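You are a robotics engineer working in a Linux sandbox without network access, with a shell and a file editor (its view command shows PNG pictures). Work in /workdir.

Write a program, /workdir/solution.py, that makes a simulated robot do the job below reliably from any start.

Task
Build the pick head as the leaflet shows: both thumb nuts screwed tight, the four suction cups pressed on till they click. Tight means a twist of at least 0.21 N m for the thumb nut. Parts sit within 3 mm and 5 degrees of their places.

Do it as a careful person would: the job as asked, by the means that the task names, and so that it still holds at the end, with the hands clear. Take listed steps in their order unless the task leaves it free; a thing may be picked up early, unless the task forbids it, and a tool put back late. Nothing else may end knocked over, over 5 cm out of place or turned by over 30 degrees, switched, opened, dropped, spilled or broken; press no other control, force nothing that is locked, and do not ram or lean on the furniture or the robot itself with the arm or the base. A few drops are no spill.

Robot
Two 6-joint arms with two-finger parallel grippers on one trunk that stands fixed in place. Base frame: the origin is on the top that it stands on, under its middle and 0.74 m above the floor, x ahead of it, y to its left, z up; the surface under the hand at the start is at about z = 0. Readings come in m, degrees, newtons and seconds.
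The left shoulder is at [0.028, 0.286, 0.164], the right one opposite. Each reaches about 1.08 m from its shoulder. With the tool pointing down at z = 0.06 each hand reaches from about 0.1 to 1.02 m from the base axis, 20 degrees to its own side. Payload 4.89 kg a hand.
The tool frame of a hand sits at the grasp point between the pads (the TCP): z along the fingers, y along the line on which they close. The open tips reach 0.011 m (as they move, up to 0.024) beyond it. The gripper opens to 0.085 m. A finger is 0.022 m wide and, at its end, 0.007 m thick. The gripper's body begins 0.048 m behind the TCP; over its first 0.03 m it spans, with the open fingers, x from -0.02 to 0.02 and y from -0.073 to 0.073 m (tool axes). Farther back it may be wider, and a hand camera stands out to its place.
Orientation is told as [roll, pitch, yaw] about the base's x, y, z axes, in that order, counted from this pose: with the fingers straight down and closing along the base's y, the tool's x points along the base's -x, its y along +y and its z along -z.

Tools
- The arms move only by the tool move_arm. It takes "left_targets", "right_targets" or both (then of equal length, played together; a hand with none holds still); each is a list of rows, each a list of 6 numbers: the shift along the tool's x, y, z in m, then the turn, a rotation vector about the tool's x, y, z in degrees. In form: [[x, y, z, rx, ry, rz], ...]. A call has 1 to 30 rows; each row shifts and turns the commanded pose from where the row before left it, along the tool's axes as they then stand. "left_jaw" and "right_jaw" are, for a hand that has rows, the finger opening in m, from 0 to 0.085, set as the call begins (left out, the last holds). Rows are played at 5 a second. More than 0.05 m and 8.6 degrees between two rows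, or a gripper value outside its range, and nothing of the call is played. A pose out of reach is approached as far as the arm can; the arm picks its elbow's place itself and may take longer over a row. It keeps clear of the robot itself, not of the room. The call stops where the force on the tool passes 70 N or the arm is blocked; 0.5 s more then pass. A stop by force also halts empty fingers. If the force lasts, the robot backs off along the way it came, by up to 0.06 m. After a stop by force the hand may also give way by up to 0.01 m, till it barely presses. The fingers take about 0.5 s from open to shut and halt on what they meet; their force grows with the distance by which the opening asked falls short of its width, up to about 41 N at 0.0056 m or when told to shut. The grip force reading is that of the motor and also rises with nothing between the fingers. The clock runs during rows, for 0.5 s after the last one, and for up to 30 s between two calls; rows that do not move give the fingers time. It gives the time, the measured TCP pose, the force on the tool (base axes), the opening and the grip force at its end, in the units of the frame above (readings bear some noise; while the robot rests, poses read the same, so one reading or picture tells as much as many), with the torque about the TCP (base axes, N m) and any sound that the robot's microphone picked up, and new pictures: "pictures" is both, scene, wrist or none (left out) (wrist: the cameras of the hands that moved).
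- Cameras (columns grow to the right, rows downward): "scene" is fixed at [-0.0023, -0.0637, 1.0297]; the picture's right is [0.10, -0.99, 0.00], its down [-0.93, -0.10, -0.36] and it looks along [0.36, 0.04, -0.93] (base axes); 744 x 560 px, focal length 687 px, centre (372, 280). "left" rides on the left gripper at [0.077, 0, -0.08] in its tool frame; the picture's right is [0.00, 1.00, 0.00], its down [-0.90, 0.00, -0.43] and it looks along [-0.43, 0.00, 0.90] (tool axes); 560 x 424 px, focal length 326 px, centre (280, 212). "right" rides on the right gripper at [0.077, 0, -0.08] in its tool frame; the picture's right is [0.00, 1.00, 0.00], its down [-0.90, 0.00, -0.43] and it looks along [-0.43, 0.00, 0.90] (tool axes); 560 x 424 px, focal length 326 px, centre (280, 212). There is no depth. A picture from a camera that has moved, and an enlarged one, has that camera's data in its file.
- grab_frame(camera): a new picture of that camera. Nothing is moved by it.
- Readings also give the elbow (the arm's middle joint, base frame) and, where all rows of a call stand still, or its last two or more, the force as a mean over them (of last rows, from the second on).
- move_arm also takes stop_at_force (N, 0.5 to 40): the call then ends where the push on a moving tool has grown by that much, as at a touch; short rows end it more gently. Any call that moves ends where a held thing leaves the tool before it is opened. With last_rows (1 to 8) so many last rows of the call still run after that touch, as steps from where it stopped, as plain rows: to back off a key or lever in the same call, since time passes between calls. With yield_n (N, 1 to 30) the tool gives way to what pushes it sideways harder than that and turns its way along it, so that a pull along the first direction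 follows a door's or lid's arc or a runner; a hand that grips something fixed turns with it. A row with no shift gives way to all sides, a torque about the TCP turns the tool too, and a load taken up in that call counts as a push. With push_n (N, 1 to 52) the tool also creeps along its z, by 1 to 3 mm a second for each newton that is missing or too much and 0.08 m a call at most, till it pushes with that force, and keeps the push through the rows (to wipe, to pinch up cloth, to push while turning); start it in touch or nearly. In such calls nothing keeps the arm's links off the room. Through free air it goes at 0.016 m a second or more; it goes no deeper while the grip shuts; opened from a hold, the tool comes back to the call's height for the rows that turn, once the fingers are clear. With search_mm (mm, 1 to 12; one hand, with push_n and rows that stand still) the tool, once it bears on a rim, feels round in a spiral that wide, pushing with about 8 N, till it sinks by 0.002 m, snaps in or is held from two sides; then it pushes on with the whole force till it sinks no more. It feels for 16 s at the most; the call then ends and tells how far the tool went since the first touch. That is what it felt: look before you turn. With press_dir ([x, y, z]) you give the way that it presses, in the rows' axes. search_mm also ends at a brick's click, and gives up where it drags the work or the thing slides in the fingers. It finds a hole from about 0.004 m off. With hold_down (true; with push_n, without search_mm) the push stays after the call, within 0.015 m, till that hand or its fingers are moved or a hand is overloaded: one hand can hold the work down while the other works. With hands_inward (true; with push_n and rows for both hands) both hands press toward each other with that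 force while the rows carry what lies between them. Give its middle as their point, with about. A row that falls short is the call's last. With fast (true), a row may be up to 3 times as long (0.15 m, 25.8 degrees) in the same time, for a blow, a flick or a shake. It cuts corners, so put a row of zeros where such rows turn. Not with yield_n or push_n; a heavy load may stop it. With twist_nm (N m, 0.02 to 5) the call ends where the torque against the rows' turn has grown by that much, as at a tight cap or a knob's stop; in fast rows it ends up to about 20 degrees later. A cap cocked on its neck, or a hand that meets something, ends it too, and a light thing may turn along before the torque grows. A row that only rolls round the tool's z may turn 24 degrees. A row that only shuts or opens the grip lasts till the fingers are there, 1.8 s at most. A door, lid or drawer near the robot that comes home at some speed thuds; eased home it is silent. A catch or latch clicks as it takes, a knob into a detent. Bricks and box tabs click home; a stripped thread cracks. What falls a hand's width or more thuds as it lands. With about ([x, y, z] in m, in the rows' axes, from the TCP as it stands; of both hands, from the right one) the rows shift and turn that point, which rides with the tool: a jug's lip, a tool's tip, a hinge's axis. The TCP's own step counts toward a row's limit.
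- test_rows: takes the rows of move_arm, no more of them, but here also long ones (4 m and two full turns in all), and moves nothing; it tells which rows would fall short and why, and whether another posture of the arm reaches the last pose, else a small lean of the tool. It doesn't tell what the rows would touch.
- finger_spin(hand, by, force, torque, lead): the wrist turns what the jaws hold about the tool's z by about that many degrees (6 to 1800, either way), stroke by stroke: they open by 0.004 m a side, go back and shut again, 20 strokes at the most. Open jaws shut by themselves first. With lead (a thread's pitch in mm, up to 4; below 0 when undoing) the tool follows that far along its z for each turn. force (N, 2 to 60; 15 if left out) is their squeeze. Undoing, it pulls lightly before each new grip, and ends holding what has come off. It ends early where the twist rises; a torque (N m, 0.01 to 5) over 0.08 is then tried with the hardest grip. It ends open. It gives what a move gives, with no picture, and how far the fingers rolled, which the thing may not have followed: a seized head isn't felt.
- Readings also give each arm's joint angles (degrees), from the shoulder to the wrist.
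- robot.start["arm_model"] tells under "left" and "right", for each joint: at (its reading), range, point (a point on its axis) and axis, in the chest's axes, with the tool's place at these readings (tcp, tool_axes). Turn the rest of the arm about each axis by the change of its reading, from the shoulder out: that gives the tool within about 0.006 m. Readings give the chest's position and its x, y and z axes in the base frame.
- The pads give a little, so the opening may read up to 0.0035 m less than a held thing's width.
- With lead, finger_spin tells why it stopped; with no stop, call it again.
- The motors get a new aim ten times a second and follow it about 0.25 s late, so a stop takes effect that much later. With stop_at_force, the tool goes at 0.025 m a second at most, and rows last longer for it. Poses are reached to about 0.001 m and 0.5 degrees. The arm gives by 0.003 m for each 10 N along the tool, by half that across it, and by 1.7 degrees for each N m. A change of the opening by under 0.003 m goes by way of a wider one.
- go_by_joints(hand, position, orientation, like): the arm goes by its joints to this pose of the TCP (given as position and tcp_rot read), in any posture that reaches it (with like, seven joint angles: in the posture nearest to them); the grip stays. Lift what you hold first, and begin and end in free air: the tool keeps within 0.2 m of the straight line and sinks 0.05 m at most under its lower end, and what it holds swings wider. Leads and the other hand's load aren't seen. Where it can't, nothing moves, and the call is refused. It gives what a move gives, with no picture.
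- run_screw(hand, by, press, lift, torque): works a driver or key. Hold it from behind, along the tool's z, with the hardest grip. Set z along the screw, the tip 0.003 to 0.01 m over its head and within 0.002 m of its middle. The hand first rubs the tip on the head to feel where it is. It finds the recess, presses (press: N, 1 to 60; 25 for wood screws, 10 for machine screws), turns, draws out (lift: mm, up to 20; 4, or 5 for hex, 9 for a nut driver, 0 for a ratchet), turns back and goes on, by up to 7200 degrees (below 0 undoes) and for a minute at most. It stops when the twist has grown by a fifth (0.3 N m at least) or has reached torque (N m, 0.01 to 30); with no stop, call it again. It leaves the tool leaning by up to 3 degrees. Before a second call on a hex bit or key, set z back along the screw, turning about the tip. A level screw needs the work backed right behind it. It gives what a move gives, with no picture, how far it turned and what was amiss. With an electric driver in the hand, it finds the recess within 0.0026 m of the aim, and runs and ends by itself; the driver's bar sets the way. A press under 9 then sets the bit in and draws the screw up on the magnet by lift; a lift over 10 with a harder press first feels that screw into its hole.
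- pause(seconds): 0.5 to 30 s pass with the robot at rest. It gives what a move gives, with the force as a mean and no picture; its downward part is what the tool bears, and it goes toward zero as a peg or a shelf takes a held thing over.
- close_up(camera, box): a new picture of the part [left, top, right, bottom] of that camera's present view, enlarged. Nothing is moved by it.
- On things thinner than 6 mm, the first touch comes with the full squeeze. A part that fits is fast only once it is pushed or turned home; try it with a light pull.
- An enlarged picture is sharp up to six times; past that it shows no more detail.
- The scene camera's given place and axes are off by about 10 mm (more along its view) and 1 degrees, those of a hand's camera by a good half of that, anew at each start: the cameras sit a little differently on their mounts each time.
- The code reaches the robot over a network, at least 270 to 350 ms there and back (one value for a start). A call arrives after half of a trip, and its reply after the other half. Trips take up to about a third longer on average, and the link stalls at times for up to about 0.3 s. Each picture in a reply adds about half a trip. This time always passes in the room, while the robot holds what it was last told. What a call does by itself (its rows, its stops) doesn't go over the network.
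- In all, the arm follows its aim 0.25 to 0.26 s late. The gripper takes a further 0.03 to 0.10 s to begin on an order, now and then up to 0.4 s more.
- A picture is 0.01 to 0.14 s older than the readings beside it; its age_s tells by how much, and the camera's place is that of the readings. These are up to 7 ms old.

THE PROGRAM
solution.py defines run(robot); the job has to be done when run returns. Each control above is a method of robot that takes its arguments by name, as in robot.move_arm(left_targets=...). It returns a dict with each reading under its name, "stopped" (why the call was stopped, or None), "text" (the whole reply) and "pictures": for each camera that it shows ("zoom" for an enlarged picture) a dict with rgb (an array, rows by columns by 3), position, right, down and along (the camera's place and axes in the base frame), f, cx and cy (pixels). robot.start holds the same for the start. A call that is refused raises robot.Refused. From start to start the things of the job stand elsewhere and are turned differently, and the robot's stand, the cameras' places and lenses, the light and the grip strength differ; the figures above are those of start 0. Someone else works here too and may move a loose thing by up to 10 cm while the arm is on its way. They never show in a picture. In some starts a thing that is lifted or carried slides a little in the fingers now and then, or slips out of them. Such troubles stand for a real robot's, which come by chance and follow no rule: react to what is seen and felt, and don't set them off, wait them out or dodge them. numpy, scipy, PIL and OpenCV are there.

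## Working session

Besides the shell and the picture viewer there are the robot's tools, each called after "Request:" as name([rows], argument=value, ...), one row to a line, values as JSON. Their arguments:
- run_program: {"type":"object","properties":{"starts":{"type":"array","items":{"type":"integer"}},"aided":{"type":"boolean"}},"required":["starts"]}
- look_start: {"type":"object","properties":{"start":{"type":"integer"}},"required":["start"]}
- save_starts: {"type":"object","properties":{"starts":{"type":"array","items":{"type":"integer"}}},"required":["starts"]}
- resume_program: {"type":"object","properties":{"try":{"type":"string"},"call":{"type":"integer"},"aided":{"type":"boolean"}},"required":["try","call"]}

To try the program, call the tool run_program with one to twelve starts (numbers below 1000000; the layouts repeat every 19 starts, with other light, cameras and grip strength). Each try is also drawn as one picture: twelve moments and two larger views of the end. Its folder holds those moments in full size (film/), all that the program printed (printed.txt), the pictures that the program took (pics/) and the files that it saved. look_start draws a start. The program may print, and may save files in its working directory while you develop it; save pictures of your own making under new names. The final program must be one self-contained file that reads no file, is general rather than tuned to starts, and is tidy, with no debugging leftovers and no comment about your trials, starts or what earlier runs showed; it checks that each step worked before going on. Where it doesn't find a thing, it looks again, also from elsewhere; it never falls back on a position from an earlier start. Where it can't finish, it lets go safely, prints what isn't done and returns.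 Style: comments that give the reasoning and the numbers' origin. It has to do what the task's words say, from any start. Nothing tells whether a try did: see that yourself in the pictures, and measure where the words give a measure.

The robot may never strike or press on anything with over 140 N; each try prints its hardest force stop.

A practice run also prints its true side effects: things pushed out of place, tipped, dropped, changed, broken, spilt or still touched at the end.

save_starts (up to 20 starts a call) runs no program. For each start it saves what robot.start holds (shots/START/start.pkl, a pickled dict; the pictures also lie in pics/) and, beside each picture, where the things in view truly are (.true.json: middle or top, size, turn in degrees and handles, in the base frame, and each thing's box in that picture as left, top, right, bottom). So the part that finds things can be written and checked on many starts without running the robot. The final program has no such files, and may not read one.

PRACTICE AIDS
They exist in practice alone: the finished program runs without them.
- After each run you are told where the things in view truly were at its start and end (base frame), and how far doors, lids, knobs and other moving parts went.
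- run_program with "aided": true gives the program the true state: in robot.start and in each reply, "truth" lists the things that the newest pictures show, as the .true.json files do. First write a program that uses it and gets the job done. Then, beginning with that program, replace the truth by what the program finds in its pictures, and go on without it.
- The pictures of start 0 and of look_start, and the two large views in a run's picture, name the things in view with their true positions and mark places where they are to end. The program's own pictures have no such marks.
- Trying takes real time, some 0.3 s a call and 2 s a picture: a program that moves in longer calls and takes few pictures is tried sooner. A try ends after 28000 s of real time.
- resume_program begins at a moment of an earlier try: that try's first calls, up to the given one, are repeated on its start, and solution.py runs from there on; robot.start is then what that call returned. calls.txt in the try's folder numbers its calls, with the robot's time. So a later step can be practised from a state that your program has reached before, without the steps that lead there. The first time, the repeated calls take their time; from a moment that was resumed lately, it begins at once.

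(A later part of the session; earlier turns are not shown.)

View /workdir/pics/sheet0.png

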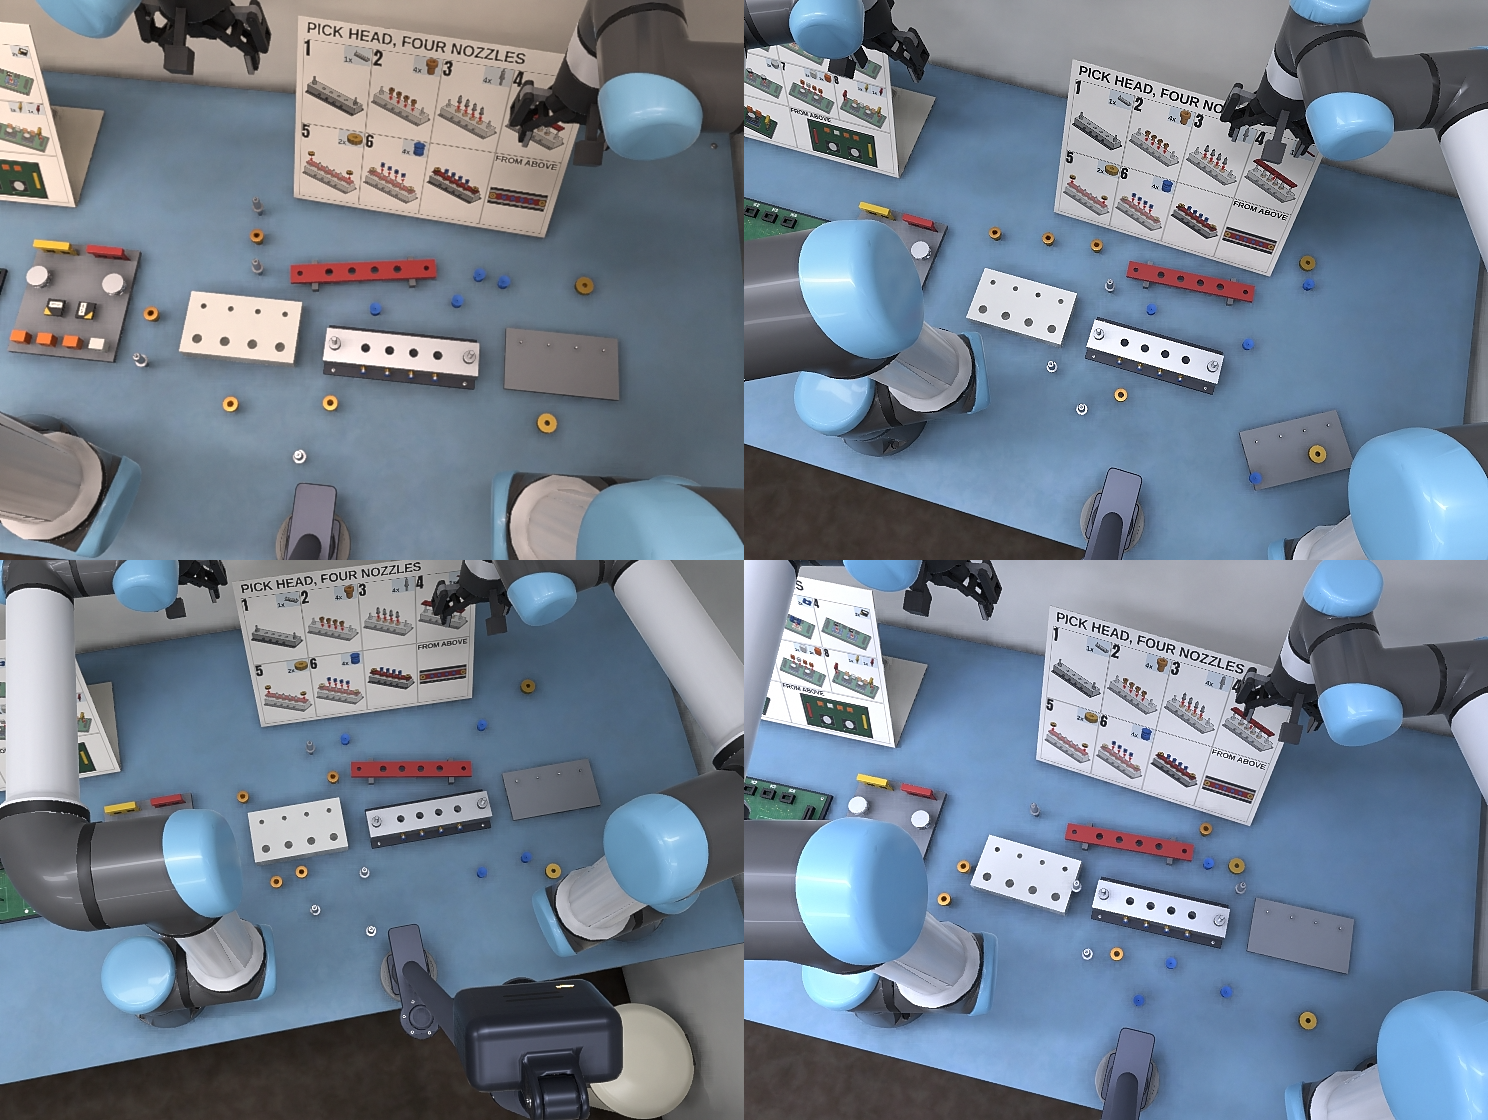

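View /workdir/pics/sheet4.png

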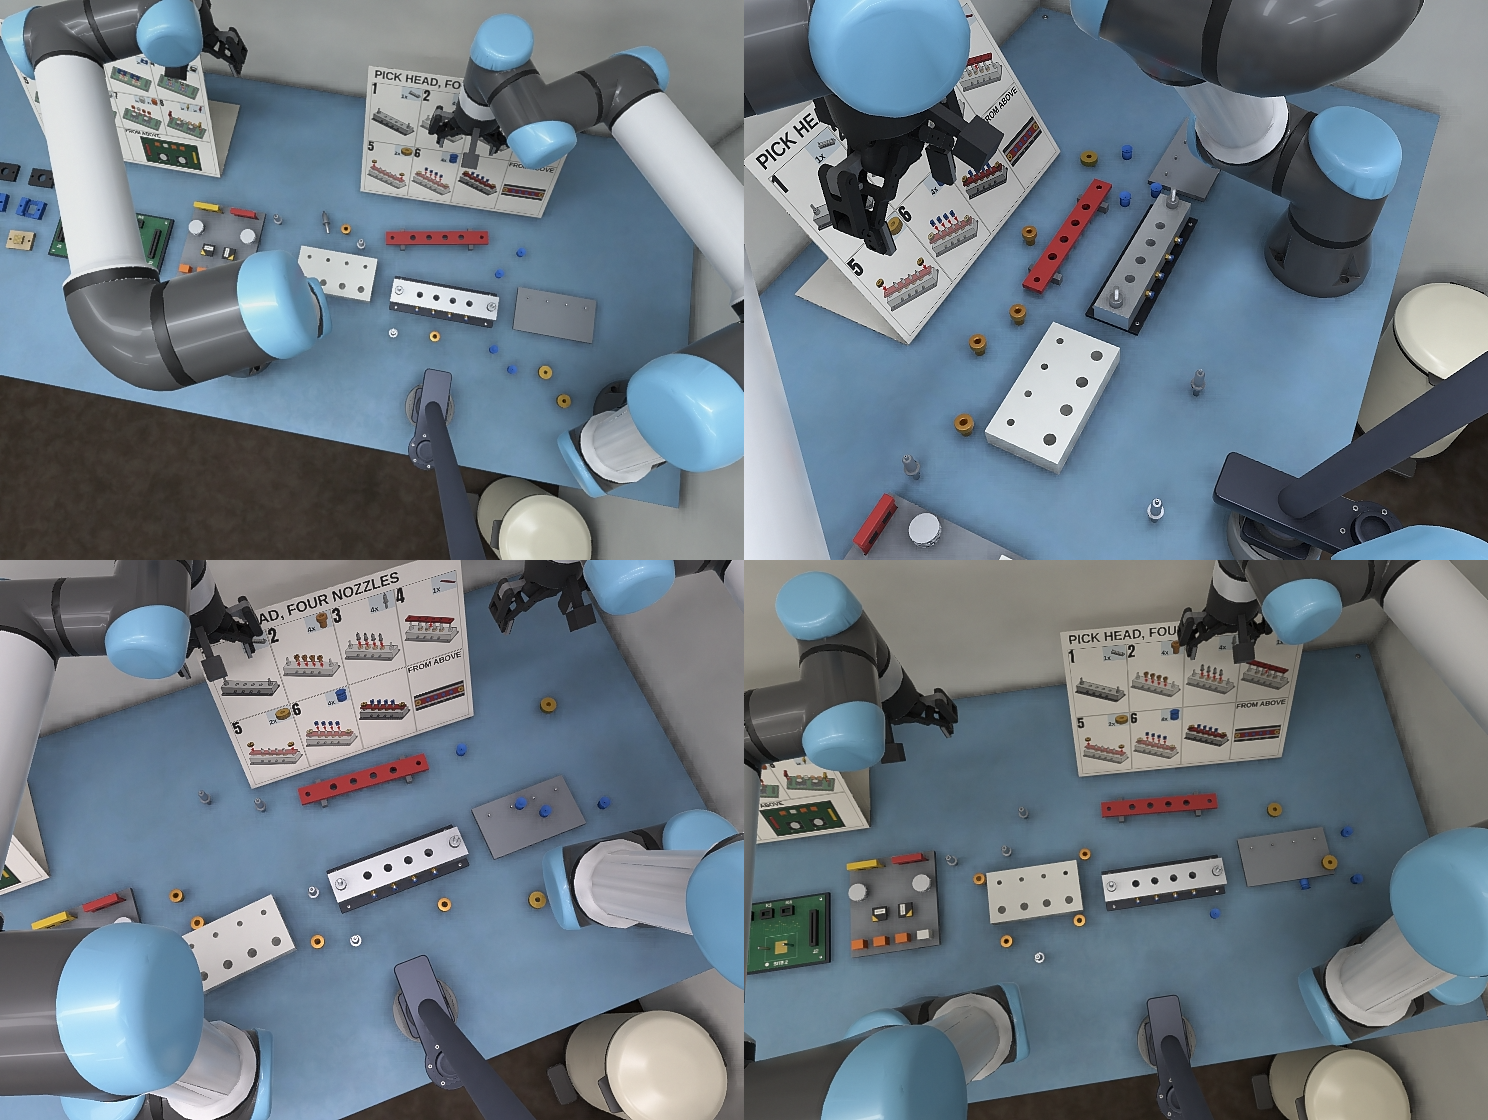

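View /workdir/pics/sheet8.png

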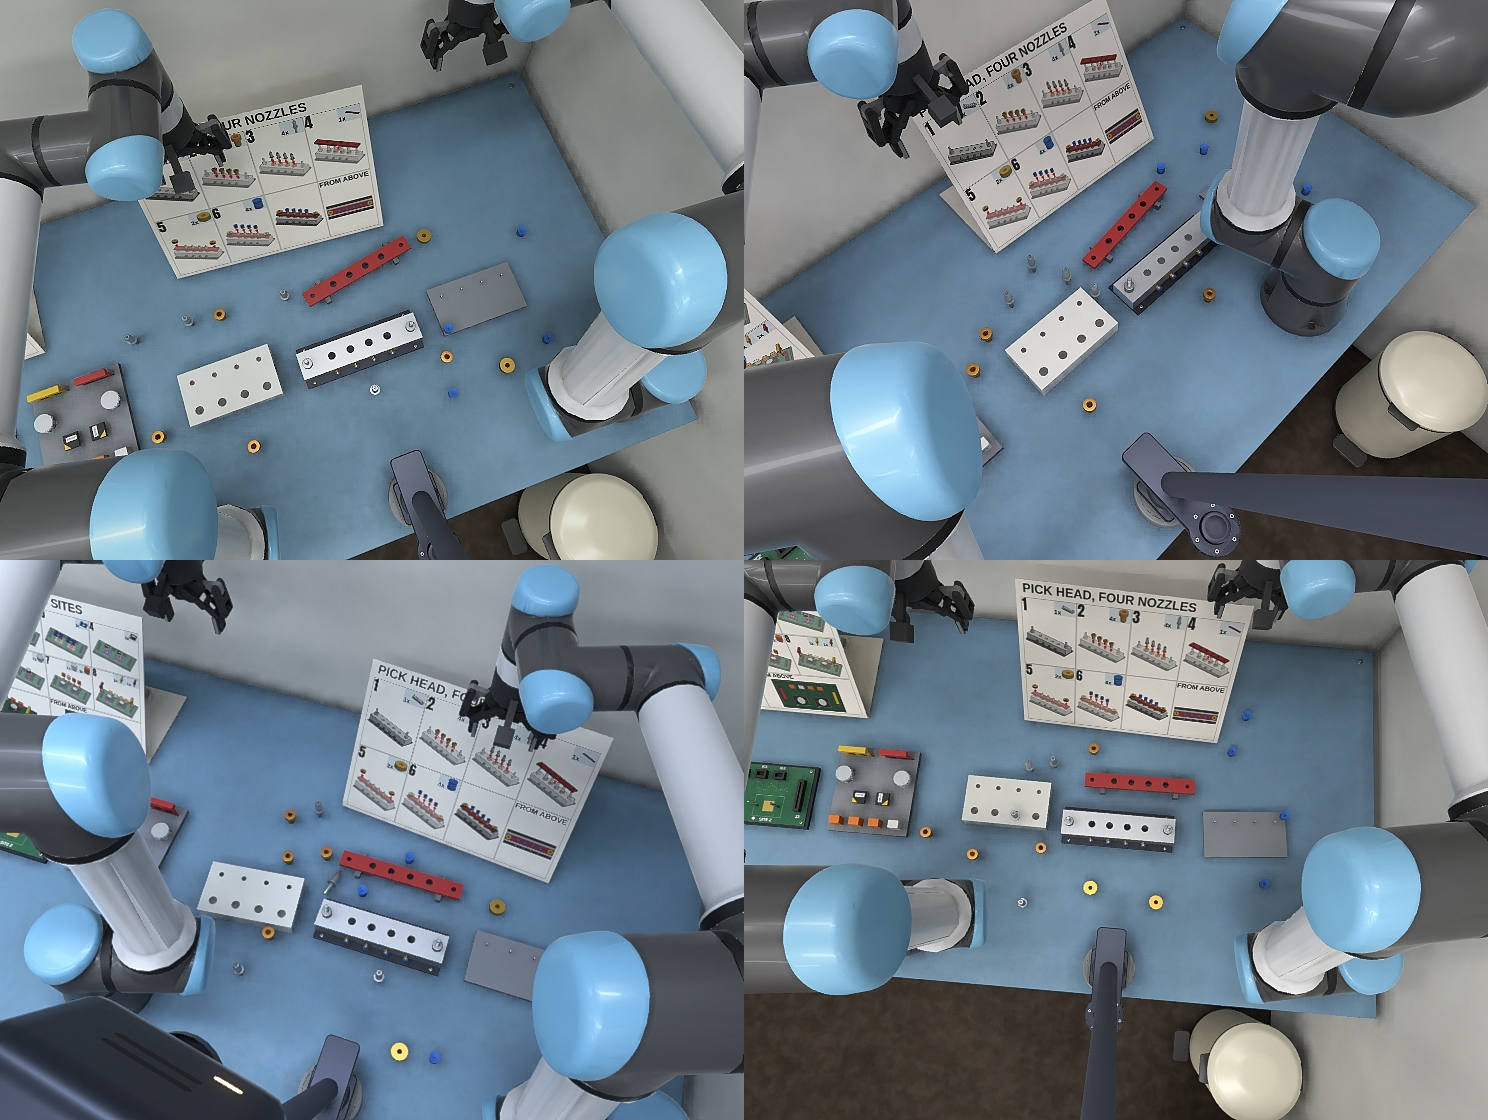

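View /workdir/pics/sheet12.png

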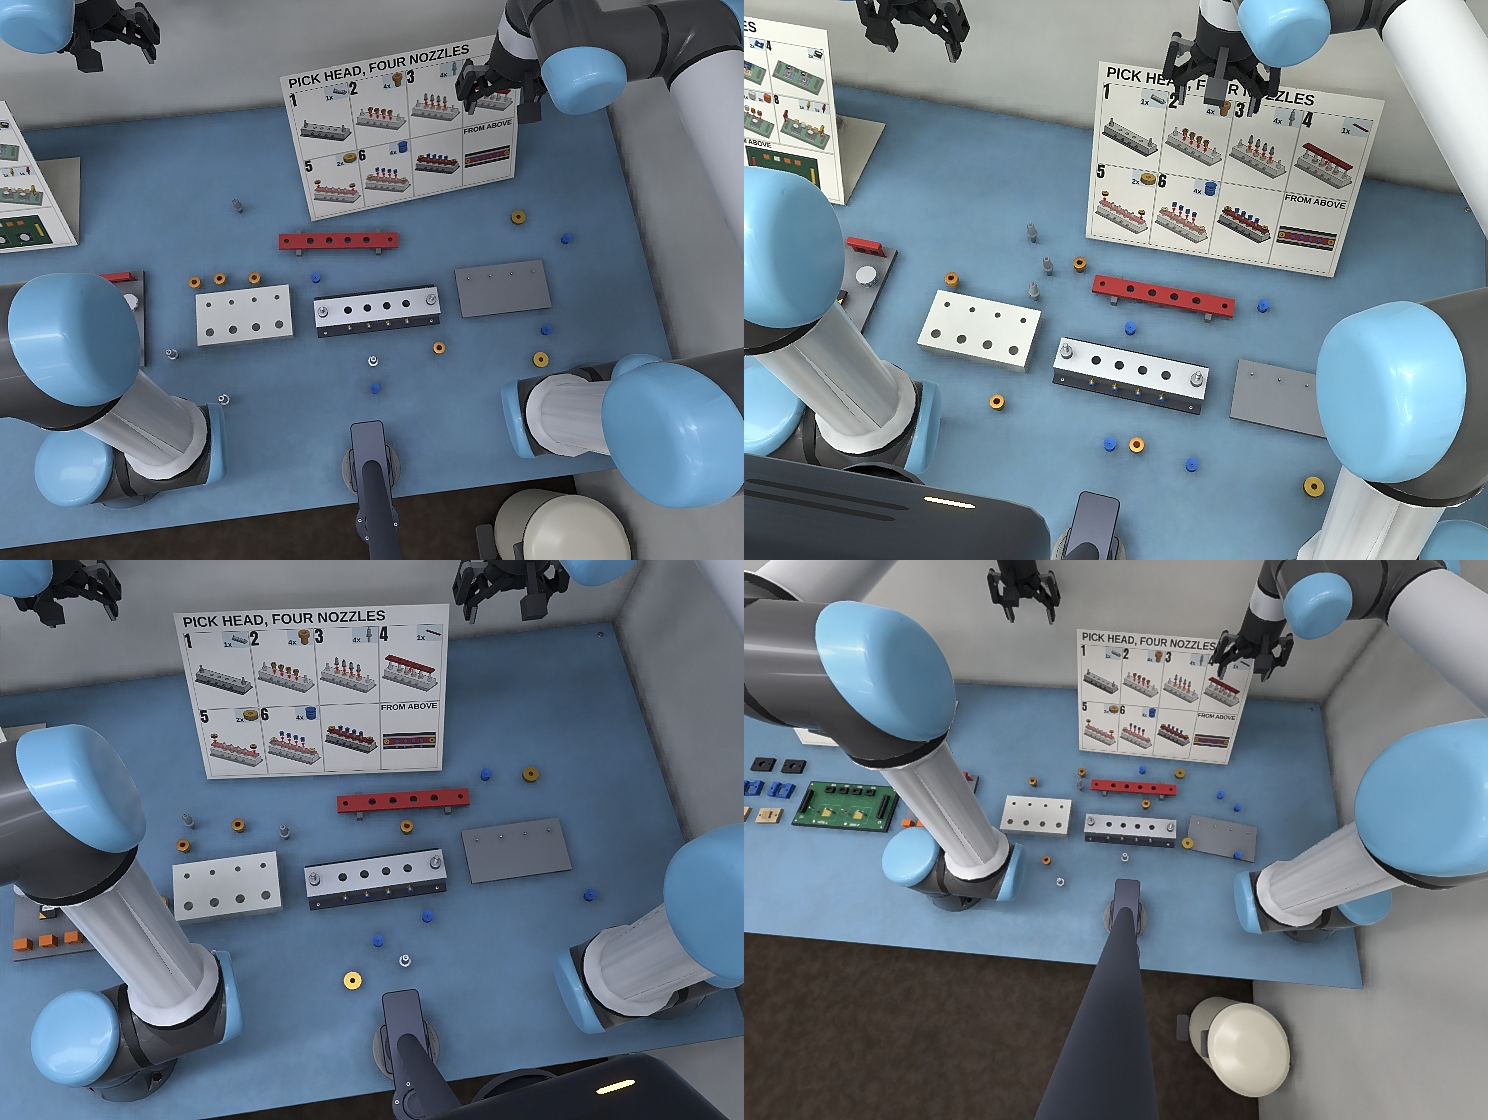

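View /workdir/pics/sheet16.png

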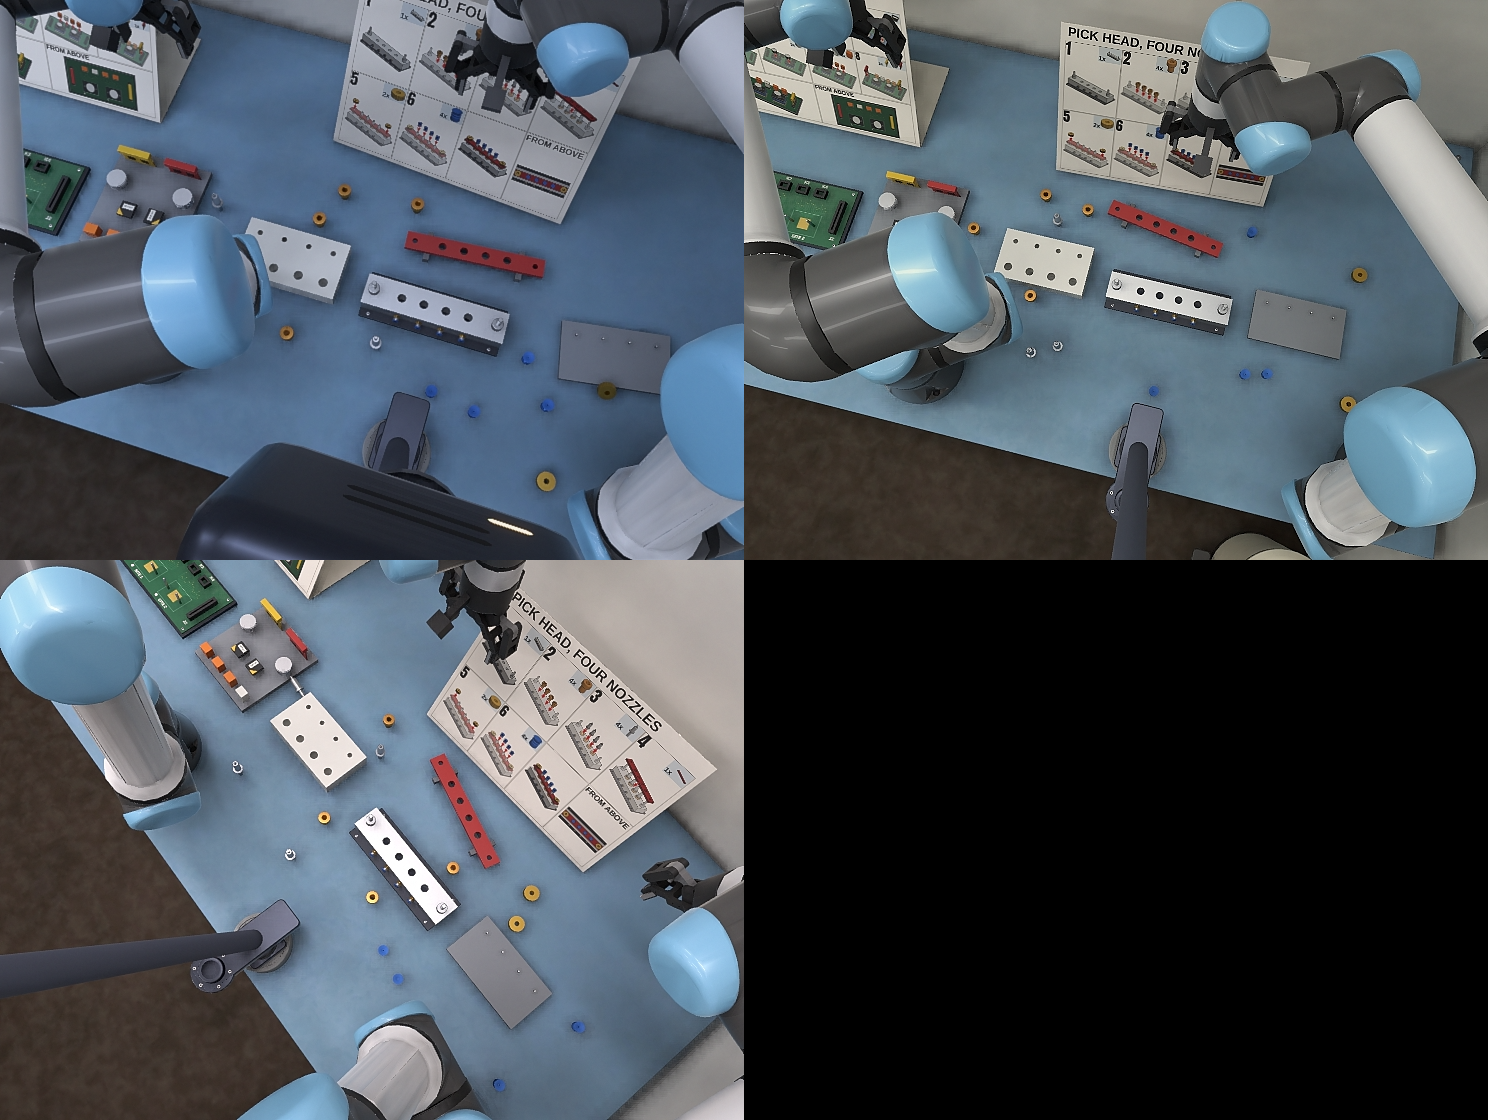

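```bash
cd /workdir; cat > truth.py <<'E'
import json,glob,pickle
import numpy as np
def things(i):
    out=[]
    for c in ['scene','left','right']:
        for t in json.load(open(f'shots/{i}/pics/000_{c}.true.json'))['things']:
            if not any(o['name']==t['name'] and o['centre']==t['centre'] for o in out): out.append(t)
    return out
if __name__=='__main__':
  for i in range(19):
    d=pickle.load(open(f'shots/{i}/start.pkl','rb'))
    p=d['pictures']['scene']
    print('==',i,'cam',np.round(p['position'],2),np.round(p['along'],2),p['f'],p['rgb'].shape,'L',d['left_position'],d['left_tcp_rot'],'R',d['right_position'],d['right_tcp_rot'],'chest',d['chest position'], d['pictures']['left']['f'],d['pictures']['right']['f'])
    print('  base',d['arm_model']['left']['point'][0],d['arm_model']['right']['point'][0])
    T=things(i)
    for n in sorted(set(t['name'] for t in T)):
        print('  ',n,[(*t['centre'],)+((t['yaw'],) if n in('keeper plate','leaflet') else ())+(('tilt',t['tilt'],) if t['tilt'] else ()) for t in T if t['name']==n])
E
python3 truth.py
```

```text
== 0 cam [-0.   -0.06  1.03] [ 0.36  0.04 -0.93] 687.0 (560, 744, 3) L [0.5344, 0.171, 0.3476] [0.0, 0.0, 0.0] R [0.4954, -0.2634, 0.3045] [0.0, 0.0, 0.0] chest [0.0001, 0.0002, 0.1638] 326.5 326.5
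  base [0.06, 0.42, 0.0] [0.06, -0.42, 0.0]
   guide bush [(0.195, 0.002, 0.014), (0.178, 0.147, 0.014), (0.303, 0.293, 0.014), (0.45, 0.153, 0.014)]
   keeper plate [(0.409, -0.023, 0.018, -81.0)]
   leaflet [(0.616, -0.109, 0.133, -94.0)]
   nozzle stem [(0.228, 0.29, 0.029), (0.5, 0.159, 0.029), (0.114, 0.036, 0.029), (0.395, 0.142, 0.029)]
   suction cup [(0.425, -0.208, 0.009), (0.417, -0.247, 0.009), (0.35, -0.049, 0.009), (0.377, -0.175, 0.009)]
   thumb nut [(0.201, -0.318, 0.007), (0.425, -0.375, 0.007)]
== 1 cam [0.02 0.01 1.1 ] [ 0.31  0.09 -0.95] 636.7 (560, 744, 3) L [0.5421, 0.5195, 0.2739] [0.0, 0.0, 0.0] R [0.5567, -0.0676, 0.3087] [0.1, 0.0, 0.0] chest [0.0003, -0.0001, 0.164] 326.5 326.5
  base [0.06, 0.42, 0.0] [0.06, -0.42, 0.0]
   guide bush [(0.444, 0.158, 0.014), (0.194, 0.041, 0.014), (0.432, 0.247, 0.014), (0.415, 0.344, 0.014)]
   keeper plate [(0.426, -0.023, 0.018, -86.0)]
   leaflet [(0.583, 0.045, 0.133, -92.0)]
   nozzle stem [(0.153, 0.097, 0.029), (0.206, 0.167, 0.029), (0.373, 0.113, 0.029)]
   red plug-in card [(0.39, 0.478, 0.028, 'tilt', 2)]
   suction cup [(0.357, 0.031, 0.009), (0.483, -0.231, 0.009), (0.343, -0.149, 0.009), (0.126, -0.205, 0.019)]
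   thumb nut [(0.191, -0.296, 0.017), (0.524, -0.222, 0.007)]
== 2 cam [-0.12  0.11  1.4 ] [ 0.27 -0.05 -0.96] 766.5 (560, 744, 3) L [0.6058, 0.257, 0.3364] [0.0, 0.0, 0.0] R [0.5254, -0.1968, 0.2929] [0.1, 0.0, 0.0] chest [-0.0, -0.0, 0.164] 326.5 326.5
  base [0.06, 0.42, 0.0] [0.06, -0.42, 0.0]
   guide bush [(0.379, 0.241, 0.014), (0.206, 0.204, 0.014), (0.216, 0.156, 0.014), (0.388, 0.068, 0.014)]
   keeper plate [(0.378, -0.082, 0.018, -100.0)]
   leaflet [(0.611, -0.025, 0.133, -92.0)]
   nozzle stem [(0.086, 0.051, 0.029), (0.141, 0.143, 0.029), (0.193, 0.043, 0.029), (0.452, 0.101, 0.029)]
   suction cup [(0.464, 0.031, 0.009), (0.158, -0.172, 0.009), (0.171, -0.26, 0.009), (0.446, -0.237, 0.009)]
   thumb nut [(0.512, -0.346, 0.007), (0.137, -0.303, 0.007)]
== 3 cam [0.04 0.03 1.08] [ 0.32  0.07 -0.94] 629.5 (560, 744, 3) L [0.5855, 0.3936, 0.3307] [0.0, 0.0, 0.0] R [0.551, -0.1062, 0.2591] [0.0, 0.0, 0.0] chest [-0.0001, -0.0, 0.1641] 326.5 326.5
  base [0.06, 0.42, 0.0] [0.06, -0.42, 0.0]
   guide bush [(0.277, 0.359, 0.014), (0.213, 0.374, 0.014), (0.189, 0.061, 0.014), (0.443, -0.044, 0.014)]
   keeper plate [(0.389, 0.085, 0.018, -87.0)]
   leaflet [(0.59, 0.076, 0.133, -96.0)]
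   nozzle stem [(0.407, 0.264, 0.029), (0.284, 0.155, 0.036, 'tilt', 4), (0.177, 0.109, 0.029), (0.347, -0.122, 0.029)]
   suction cup [(0.196, -0.031, 0.009), (0.124, 0.009, 0.009), (0.384, -0.061, 0.009), (0.171, -0.131, 0.009)]
   thumb nut [(0.391, -0.111, 0.007), (0.156, -0.27, 0.007)]
== 4 cam [0.   0.1  1.14] [ 0.2   0.04 -0.98] 518.8 (560, 744, 3) L [0.5009, 0.4955, 0.3491] [0.0, 0.0, 0.0] R [0.4736, 0.031, 0.2693] [0.0, 0.0, 0.1] chest [-0.0, -0.0003, 0.164] 326.5 326.5
  base [0.06, 0.42, 0.0] [0.06, -0.42, 0.0]
   guide bush [(0.148, 0.012, 0.014), (0.351, 0.247, 0.014)]
   keeper plate [(0.369, 0.042, 0.018, -79.0)]
   leaflet [(0.554, 0.027, 0.133, -89.0)]
   nozzle stem [(0.321, 0.206, 0.029), (0.364, 0.297, 0.008, 'tilt', 98), (0.343, 0.402, 0.029), (0.139, 0.101, 0.029)]
   pick head body [(0.23, 0.005, 0.035)]
   plate rest [(0.369, 0.042, 0.007)]
   suction cup [(0.11, -0.163, 0.009), (0.145, -0.118, 0.009), (0.314, -0.108, 0.009), (0.371, -0.15, 0.009)]
   thumb nut [(0.065, -0.278, 0.007), (0.117, -0.233, 0.007)]
== 5 cam [0.05 0.32 0.8 ] [ 0.25 -0.56 -0.79] 709.7 (560, 744, 3) L [0.3883, -0.0036, 0.3516] [0.0, 0.0, 0.0] R [0.1557, -0.6696, 0.2845] [0.0, 0.0, 0.0] chest [-0.0002, -0.0, 0.164] 326.5 326.5
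  base [0.06, 0.42, 0.0] [0.06, -0.42, 0.0]
   guide bush [(0.374, 0.034, 0.014), (0.419, -0.071, 0.014), (0.396, -0.135, 0.014), (0.451, -0.266, 0.014)]
   keeper plate [(0.4, -0.295, 0.018, -90.0)]
   nozzle rack [(0.295, -0.05, 0.016)]
   nozzle stem [(0.126, 0.037, 0.029), (0.396, 0.108, 0.029), (0.139, -0.132, 0.029)]
   peg board [(0.295, -0.54, 0.008)]
   suction cup [(0.358, -0.4, 0.009), (0.322, -0.438, 0.009), (0.134, -0.556, 0.009), (0.399, -0.499, 0.009)]
   thumb nut [(0.301, -0.712, 0.007), (0.449, -0.459, 0.007)]
== 6 cam [0.01 0.06 1.06] [ 0.25 -0.1  -0.96] 633.4 (560, 744, 3) L [0.55, 0.1111, 0.2627] [0.0, 0.0, 0.0] R [0.4493, -0.3359, 0.265] [0.0, 0.0, 0.0] chest [0.0, 0.0001, 0.164] 326.5 326.5
  base [0.06, 0.42, 0.0] [0.06, -0.42, 0.0]
   guide bush [(0.314, 0.316, 0.014), (0.159, 0.122, 0.014), (0.258, 0.296, 0.014), (0.142, -0.092, 0.014)]
   keeper plate [(0.397, -0.046, 0.018, -94.0)]
   leaflet [(0.547, -0.069, 0.133, -91.0)]
   nozzle stem [(0.46, 0.222, 0.029), (0.412, 0.137, 0.029), (0.138, 0.064, 0.029), (0.237, 0.102, 0.029)]
   suction cup [(0.209, -0.418, 0.009), (0.23, -0.314, 0.019), (0.39, -0.228, 0.009), (0.257, -0.281, 0.019)]
   thumb nut [(0.414, -0.408, 0.007), (0.096, -0.24, 0.007)]
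== 7 cam [0.08 0.06 1.04] [ 0.27 -0.04 -0.96] 536.0 (560, 744, 3) L [0.5138, 0.3187, 0.2821] [0.0, 0.0, 0.0] R [0.6041, -0.1756, 0.2644] [0.0, 0.0, 0.0] chest [-0.0001, -0.0001, 0.1642] 326.5 326.5
  base [0.06, 0.42, 0.0] [0.06, -0.42, 0.0]
   guide bush [(0.211, 0.261, 0.014), (0.229, 0.123, 0.014), (0.336, 0.302, 0.014), (0.354, 0.096, 0.014)]
   keeper plate [(0.433, -0.063, 0.018, -94.0)]
   leaflet [(0.609, -0.127, 0.133, -93.0)]
   nozzle stem [(0.172, 0.204, 0.029), (0.381, 0.245, 0.029), (0.453, 0.205, 0.029), (0.378, 0.35, 0.029)]
   suction cup [(0.205, -0.131, 0.009), (0.23, -0.413, 0.009), (0.325, -0.42, 0.009), (0.236, -0.314, 0.008, 'tilt', 86)]
   thumb nut [(0.391, -0.29, 0.007), (0.268, -0.366, 0.017)]
== 8 cam [0.09 0.06 1.1 ] [ 0.27 -0.1  -0.96] 580.8 (560, 744, 3) L [0.5827, 0.1683, 0.2915] [0.0, 0.0, 0.0] R [0.6282, -0.3056, 0.2916] [0.0, 0.0, 0.0] chest [0.0001, -0.0001, 0.1641] 326.5 326.5
  base [0.06, 0.42, 0.0] [0.06, -0.42, 0.0]
   guide bush [(0.251, 0.396, 0.014), (0.177, 0.241, 0.014), (0.43, 0.233, 0.014), (0.207, -0.14, 0.014)]
   keeper plate [(0.424, -0.041, 0.018, -79.0)]
   leaflet [(0.612, 0.077, 0.133, -95.0)]
   nozzle stem [(0.438, 0.399, 0.029), (0.436, 0.291, 0.029), (0.196, 0.006, 0.029), (0.422, 0.106, 0.029)]
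   suction cup [(0.175, -0.335, 0.009), (0.256, -0.164, 0.019), (0.142, -0.128, 0.009), (0.391, -0.379, 0.009)]
   thumb nut [(0.155, -0.241, 0.007), (0.449, -0.191, 0.007)]
== 9 cam [-0.03  0.13  0.93] [ 0.34 -0.32 -0.89] 562.2 (560, 744, 3) L [0.5576, -0.0611, 0.3137] [0.0, 0.0, 0.0] R [0.3093, -0.7733, 0.3053] [0.0, 0.0, 0.0] chest [-0.0001, -0.0001, 0.1641] 326.5 326.5
  base [0.06, 0.42, 0.0] [0.06, -0.42, 0.0]
   guide bush [(0.393, 0.04, 0.014), (0.356, 0.095, 0.014), (0.177, -0.295, 0.014), (0.177, -0.005, 0.014)]
   keeper plate [(0.391, -0.296, 0.018, -82.0)]
   leaflet [(0.611, -0.289, 0.133, -91.0)]
   nozzle stem [(0.443, -0.105, 0.029), (0.414, -0.03, 0.029), (0.379, -0.134, 0.029), (0.319, -0.149, 0.029)]
   peg board [(0.295, -0.54, 0.008)]
   suction cup [(0.415, -0.547, 0.009), (0.202, -0.617, 0.009), (0.191, -0.533, 0.009), (0.443, -0.446, 0.009)]
   thumb nut [(0.466, -0.628, 0.007)]
== 10 cam [-0.11 -0.09  1.12] [ 0.45  0.14 -0.88] 670.2 (560, 744, 3) L [0.6085, 0.4438, 0.3145] [0.0, 0.0, 0.0] R [0.5512, -0.104, 0.2931] [0.1, 0.0, 0.0] chest [0.0001, -0.0, 0.1639] 326.5 326.5
  base [0.06, 0.42, 0.0] [0.06, -0.42, 0.0]
   guide bush [(0.369, 0.214, 0.014), (0.399, 0.149, 0.014), (0.219, 0.193, 0.014), (0.453, 0.242, 0.014)]
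   keeper plate [(0.4, 0.005, 0.018, -90.0)]
   leaflet [(0.59, -0.059, 0.133, -96.0)]
   nozzle stem [(0.48, 0.193, 0.029), (0.142, 0.216, 0.029), (0.352, 0.121, 0.008, 'tilt', 98), (0.203, -0.015, 0.029)]
   plate rest [(0.4, 0.005, 0.007)]
   suction cup [(0.442, 0.0, 0.009), (0.351, 0.063, 0.009), (0.107, -0.14, 0.009)]
   thumb nut [(0.396, -0.178, 0.007), (0.098, -0.083, 0.007)]
== 11 cam [0.04 0.01 1.08] [ 0.21  0.02 -0.98] 533.0 (560, 744, 3) L [0.5228, 0.3277, 0.3181] [0.0, 0.0, 0.0] R [0.6039, -0.1786, 0.2976] [0.0, 0.0, 0.0] chest [-0.0, 0.0002, 0.164] 326.5 326.5
  base [0.06, 0.42, 0.0] [0.06, -0.42, 0.0]
   guide bush [(0.199, 0.294, 0.014), (0.446, 0.071, 0.014), (0.224, 0.158, 0.014), (0.236, 0.395, 0.014)]
   keeper plate [(0.38, -0.032, 0.018, -89.0)]
   leaflet [(0.593, 0.015, 0.133, -92.0)]
   nozzle stem [(0.406, 0.151, 0.029), (0.11, 0.181, 0.029), (0.284, 0.216, 0.036), (0.393, 0.201, 0.029)]
   suction cup [(0.337, -0.337, 0.019), (0.47, -0.224, 0.009), (0.556, -0.252, 0.009), (0.192, -0.302, 0.009)]
   thumb nut [(0.153, 0.051, 0.007), (0.135, -0.084, 0.007)]
== 12 cam [0.03 0.02 1.1 ] [ 0.27 -0.03 -0.96] 595.1 (560, 744, 3) L [0.6398, 0.3112, 0.329] [0.0, 0.0, 0.0] R [0.501, -0.2524, 0.3249] [0.0, 0.0, 0.0] chest [0.0001, -0.0, 0.1641] 326.5 326.5
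  base [0.06, 0.42, 0.0] [0.06, -0.42, 0.0]
   guide bush [(0.366, 0.177, 0.014), (0.372, 0.242, 0.014), (0.37, 0.289, 0.014), (0.193, -0.149, 0.014)]
   keeper plate [(0.423, 0.012, 0.018, -96.0)]
   leaflet [(0.595, -0.137, 0.133, -83.0)]
   nozzle stem [(0.514, 0.199, 0.029), (0.237, 0.332, 0.029), (0.183, -0.026, 0.029), (0.146, 0.244, 0.029)]
   suction cup [(0.356, 0.063, 0.009), (0.134, -0.024, 0.009), (0.38, -0.433, 0.009), (0.205, -0.356, 0.009)]
   thumb nut [(0.151, -0.334, 0.007), (0.435, -0.346, 0.007)]
== 13 cam [-0.12 -0.07  1.06] [ 0.47  0.11 -0.88] 716.2 (560, 744, 3) L [0.5752, 0.3751, 0.3192] [0.0, 0.0, 0.0] R [0.5592, -0.0456, 0.33] [0.0, 0.0, 0.0] chest [0.0, 0.0, 0.1639] 326.5 326.5
  base [0.06, 0.42, 0.0] [0.06, -0.42, 0.0]
   guide bush [(0.187, 0.189, 0.014), (0.446, 0.128, 0.014), (0.17, -0.028, 0.014), (0.371, 0.325, 0.014)]
   keeper plate [(0.42, -0.018, 0.018, -89.0)]
   leaflet [(0.611, -0.072, 0.133, -88.0)]
   nozzle stem [(0.426, 0.177, 0.029), (0.483, 0.22, 0.029), (0.376, 0.186, 0.029)]
   plate rest [(0.42, -0.018, 0.007)]
   red plug-in card [(0.39, 0.478, 0.028, 'tilt', 2)]
   suction cup [(0.442, -0.179, 0.009), (0.165, 0.011, 0.009), (0.355, 0.022, 0.009), (0.163, -0.111, 0.009)]
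   thumb nut [(0.171, -0.286, 0.007)]
== 14 cam [-0.07  0.05  1.11] [ 0.36 -0.06 -0.93] 687.6 (560, 744, 3) L [0.6807, 0.3998, 0.2592] [0.0, 0.0, 0.0] R [0.521, -0.2078, 0.3526] [0.0, 0.0, 0.0] chest [-0.0, -0.0, 0.1641] 326.5 326.5
  base [0.06, 0.42, 0.0] [0.06, -0.42, 0.0]
   guide bush [(0.285, 0.361, 0.014), (0.38, 0.319, 0.014), (0.359, -0.061, 0.014), (0.404, 0.224, 0.014)]
   keeper plate [(0.41, -0.063, 0.018, -95.0)]
   leaflet [(0.582, 0.056, 0.133, -96.0)]
   nozzle stem [(0.42, 0.306, 0.029), (0.131, -0.021, 0.029), (0.376, 0.147, 0.029)]
   plate rest [(0.41, -0.063, 0.007)]
   suction cup [(0.198, -0.343, 0.009), (0.172, 0.016, 0.009), (0.443, -0.218, 0.009), (0.201, -0.07, 0.009)]
   thumb nut [(0.114, 0.066, 0.007), (0.431, -0.297, 0.007)]
== 15 cam [-0.1   0.01  0.82] [ 0.36  0.04 -0.93] 344.7 (560, 744, 3) L [0.6281, 0.2678, 0.2811] [0.0, 0.0, 0.0] R [0.5173, -0.2176, 0.253] [0.0, 0.0, 0.0] chest [-0.0001, 0.0001, 0.1639] 326.5 326.5
  base [0.06, 0.42, 0.0] [0.06, -0.42, 0.0]
   guide bush [(0.385, 0.149, 0.014), (0.127, 0.206, 0.014), (0.301, -0.031, 0.014), (0.346, 0.279, 0.014)]
   keeper plate [(0.35, 0.005, 0.018, -90.0)]
   leaflet [(0.554, -0.045, 0.133, -92.0)]
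   nozzle stem [(0.073, 0.162, 0.029), (0.341, 0.148, 0.029), (0.147, 0.012, 0.029)]
   plate rest [(0.35, 0.005, 0.007)]
   suction cup [(0.315, -0.273, 0.009), (0.349, -0.229, 0.009), (0.411, -0.016, 0.009), (0.179, -0.265, 0.019)]
   thumb nut [(0.408, -0.119, 0.007), (0.2, -0.141, 0.017)]
== 16 cam [-0.1  -0.    1.05] [ 0.33  0.1  -0.94] 684.0 (560, 744, 3) L [0.4114, 0.4823, 0.2762] [0.0, 0.0, 0.0] R [0.4748, 0.0086, 0.2676] [0.0, 0.0, 0.0] chest [0.0001, -0.0001, 0.164] 326.5 326.5
  base [0.06, 0.42, 0.0] [0.06, -0.42, 0.0]
   guide bush [(0.389, 0.206, 0.014), (0.401, 0.081, 0.014), (0.327, 0.23, 0.014), (0.125, 0.216, 0.014)]
   keeper plate [(0.344, -0.033, 0.018, -86.0)]
   leaflet [(0.562, 0.041, 0.133, -95.0)]
   nozzle stem [(0.15, 0.078, 0.029), (0.302, 0.401, 0.029)]
   red plug-in card [(0.34, 0.478, 0.028, 'tilt', 2)]
   suction cup [(0.095, -0.096, 0.009), (0.202, -0.157, 0.009), (0.138, -0.202, 0.009), (0.106, -0.026, 0.009)]
   thumb nut [(0.028, -0.224, 0.007), (0.188, -0.284, 0.013, 'tilt', 52)]
   yellow plug-in card [(0.34, 0.562, 0.028, 'tilt', 2)]
== 17 cam [-0.01  0.03  1.17] [ 0.27  0.06 -0.96] 627.7 (560, 744, 3) L [0.4833, 0.557, 0.3124] [0.0, 0.0, 0.0] R [0.4747, 0.0087, 0.2609] [0.0, 0.0, 0.0] chest [0.0, -0.0001, 0.164] 326.5 326.5
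  base [0.06, 0.42, 0.0] [0.06, -0.42, 0.0]
   guide bush [(0.33, 0.401, 0.014), (0.43, 0.284, 0.014), (0.226, 0.258, 0.014), (0.419, 0.196, 0.014)]
   keeper plate [(0.418, 0.042, 0.018, -100.0)]
   leaflet [(0.6, 0.077, 0.133, -87.0)]
   nozzle stem [(0.123, 0.228, 0.029), (0.145, 0.183, 0.029), (0.383, 0.247, 0.029)]
   plate rest [(0.418, 0.042, 0.007)]
   suction cup [(0.109, -0.006, 0.009), (0.188, -0.2, 0.009), (0.178, -0.161, 0.009), (0.453, -0.124, 0.009)]
   thumb nut [(0.416, -0.34, 0.007), (0.169, -0.352, 0.007)]
== 18 cam [ 0.07 -0.19  1.07] [ 0.15  0.18 -0.97] 601.4 (560, 744, 3) L [0.5423, 0.1433, 0.2657] [0.0, 0.0, 0.1] R [0.4415, -0.3457, 0.3393] [0.1, 0.0, 0.0] chest [-0.0, 0.0001, 0.1641] 326.5 326.5
  base [0.06, 0.42, 0.0] [0.06, -0.42, 0.0]
   guide bush [(0.22, 0.115, 0.014), (0.199, -0.054, 0.014), (0.346, -0.101, 0.014), (0.435, 0.196, 0.014)]
   keeper plate [(0.434, -0.029, 0.018, -104.0)]
   leaflet [(0.616, -0.036, 0.133, -86.0)]
   nozzle stem [(0.341, 0.361, 0.01, 'tilt', 78), (0.13, 0.096, 0.029), (0.38, 0.153, 0.029), (0.15, 0.288, 0.029)]
   suction cup [(0.147, -0.192, 0.009), (0.173, -0.429, 0.009), (0.157, -0.138, 0.009), (0.34, -0.443, 0.009)]
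   thumb nut [(0.431, -0.222, 0.007), (0.373, -0.247, 0.007)]
```

```bash
mkdir -p /workdir/dev; cd /workdir; cat > dev/lib0.py <<'E'
import numpy as np, math, pickle, time
from scipy.spatial.transform import Rotation as Rot
from PIL import Image
R0=np.diag([-1.,1.,-1.])
def rpy2R(r): return Rot.from_euler('xyz',r,degrees=True).as_matrix()@R0
def R2rpy(R): return Rot.from_matrix(R@R0.T).as_euler('xyz',degrees=True)
class Bot:
    def __init__(s,robot):
        s.r=robot; s.last=robot.start; s.n=0
    def pose(s,h): return np.array(s.last[h+'_position']), rpy2R(s.last[h+'_tcp_rot'])
    def rows(s,h,p,R,step=0.045,ang=8):
        p0,Ra=s.pose(h)
        rv=Rot.from_matrix(Ra.T@R).as_rotvec()
        n=max(1,math.ceil(np.linalg.norm(p-p0)/step),math.ceil(np.degrees(np.linalg.norm(rv))/ang))
        out=[];Rc=Ra
        for i in range(n):
            out.append([*map(float,Rc.T@(p-p0)/n),*map(float,np.degrees(rv)/n)])
            Rc=Rc@Rot.from_rotvec(rv/n).as_matrix()
        return out
    def go(s,h,p,rpy=(0,0,0),jaw=None,step=0.045,**k):
        R=rpy2R(rpy) if np.ndim(rpy)==1 else rpy
        rows=s.rows(h,np.array(p,float),R,step)
        while rows:
            a={h+'_targets':rows[:30]}; rows=rows[30:]
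            if jaw is not None: a[h+'_jaw']=jaw
            s.last=s.r.move_arm(**a,**k)
        l=s.last
        print('go',h,np.round(p,4),'->',l[h+'_position'],l[h+'_tcp_rot'],'F',l[h+'_wrist_force'],'op',l[h+'_opening'],l[h+'_finger_force'],'t',l['time_s'],l['stopped'])
        return l
    def save(s,rep,name):
        for c,p in rep['pictures'].items():
            Image.fromarray(p['rgb']).save(f'{name}_{c}.png')
        pickle.dump({k:v for k,v in rep.items()},open(f'{name}.pkl','wb'))
    def shot(s,c,name):
        rep=s.r.grab_frame(camera=c); s.save(rep,name); return rep['pictures'][c]
    def zoom(s,c,box,name):
        rep=s.r.close_up(camera=c,box=[int(b) for b in box]); s.save(rep,name); return rep
E
cat dev/lib0.py > solution.py; cat >> solution.py <<'E'
def run(robot):
    b=Bot(robot)
    import os; print(os.getcwd(), os.listdir('.'))
    b.go('right',[0.35,-0.4,0.35])
    print(b.last['text'])
    r=b.zoom('scene',[290,10,590,240],'leaf'); print(r['text'], {k:(v if k!='rgb' else v.shape) for k,v in r['pictures']['zoom'].items()})
    b.zoom('scene',[295,35,440,130],'leaf1')
    b.zoom('scene',[430,50,580,150],'leaf2')
    b.zoom('scene',[290,120,435,220],'leaf3')
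    b.zoom('scene',[425,135,570,235],'leaf4')
    b.zoom('scene',[315,250,485,395],'body')
    b.go('right',[0.30,-0.08,0.14],pictures='wrist'); b.save(b.last,'w1'); print(b.last['text'])
    r=b.zoom('right',[140,60,420,272],'w1z'); print({k:(v if k!='rgb' else v.shape) for k,v in r['pictures']['zoom'].items()})
    b.go('right',[0.30,-0.08,0.25])
    b.go('right',[0.30,-0.3,0.25])
    b.go('left',[0.35,0.15,0.25])
    b.go('left',[0.35,0.15,0.12],[0,-30,0],pictures='wrist'); b.save(b.last,'w2')
    print(robot.test_rows(left_targets=[[0,0,0,0,0,170]])['text'])
    print(robot.test_rows(left_targets=[[-1,0,0,0,0,0]]))
E
```

```text
(no output)
```

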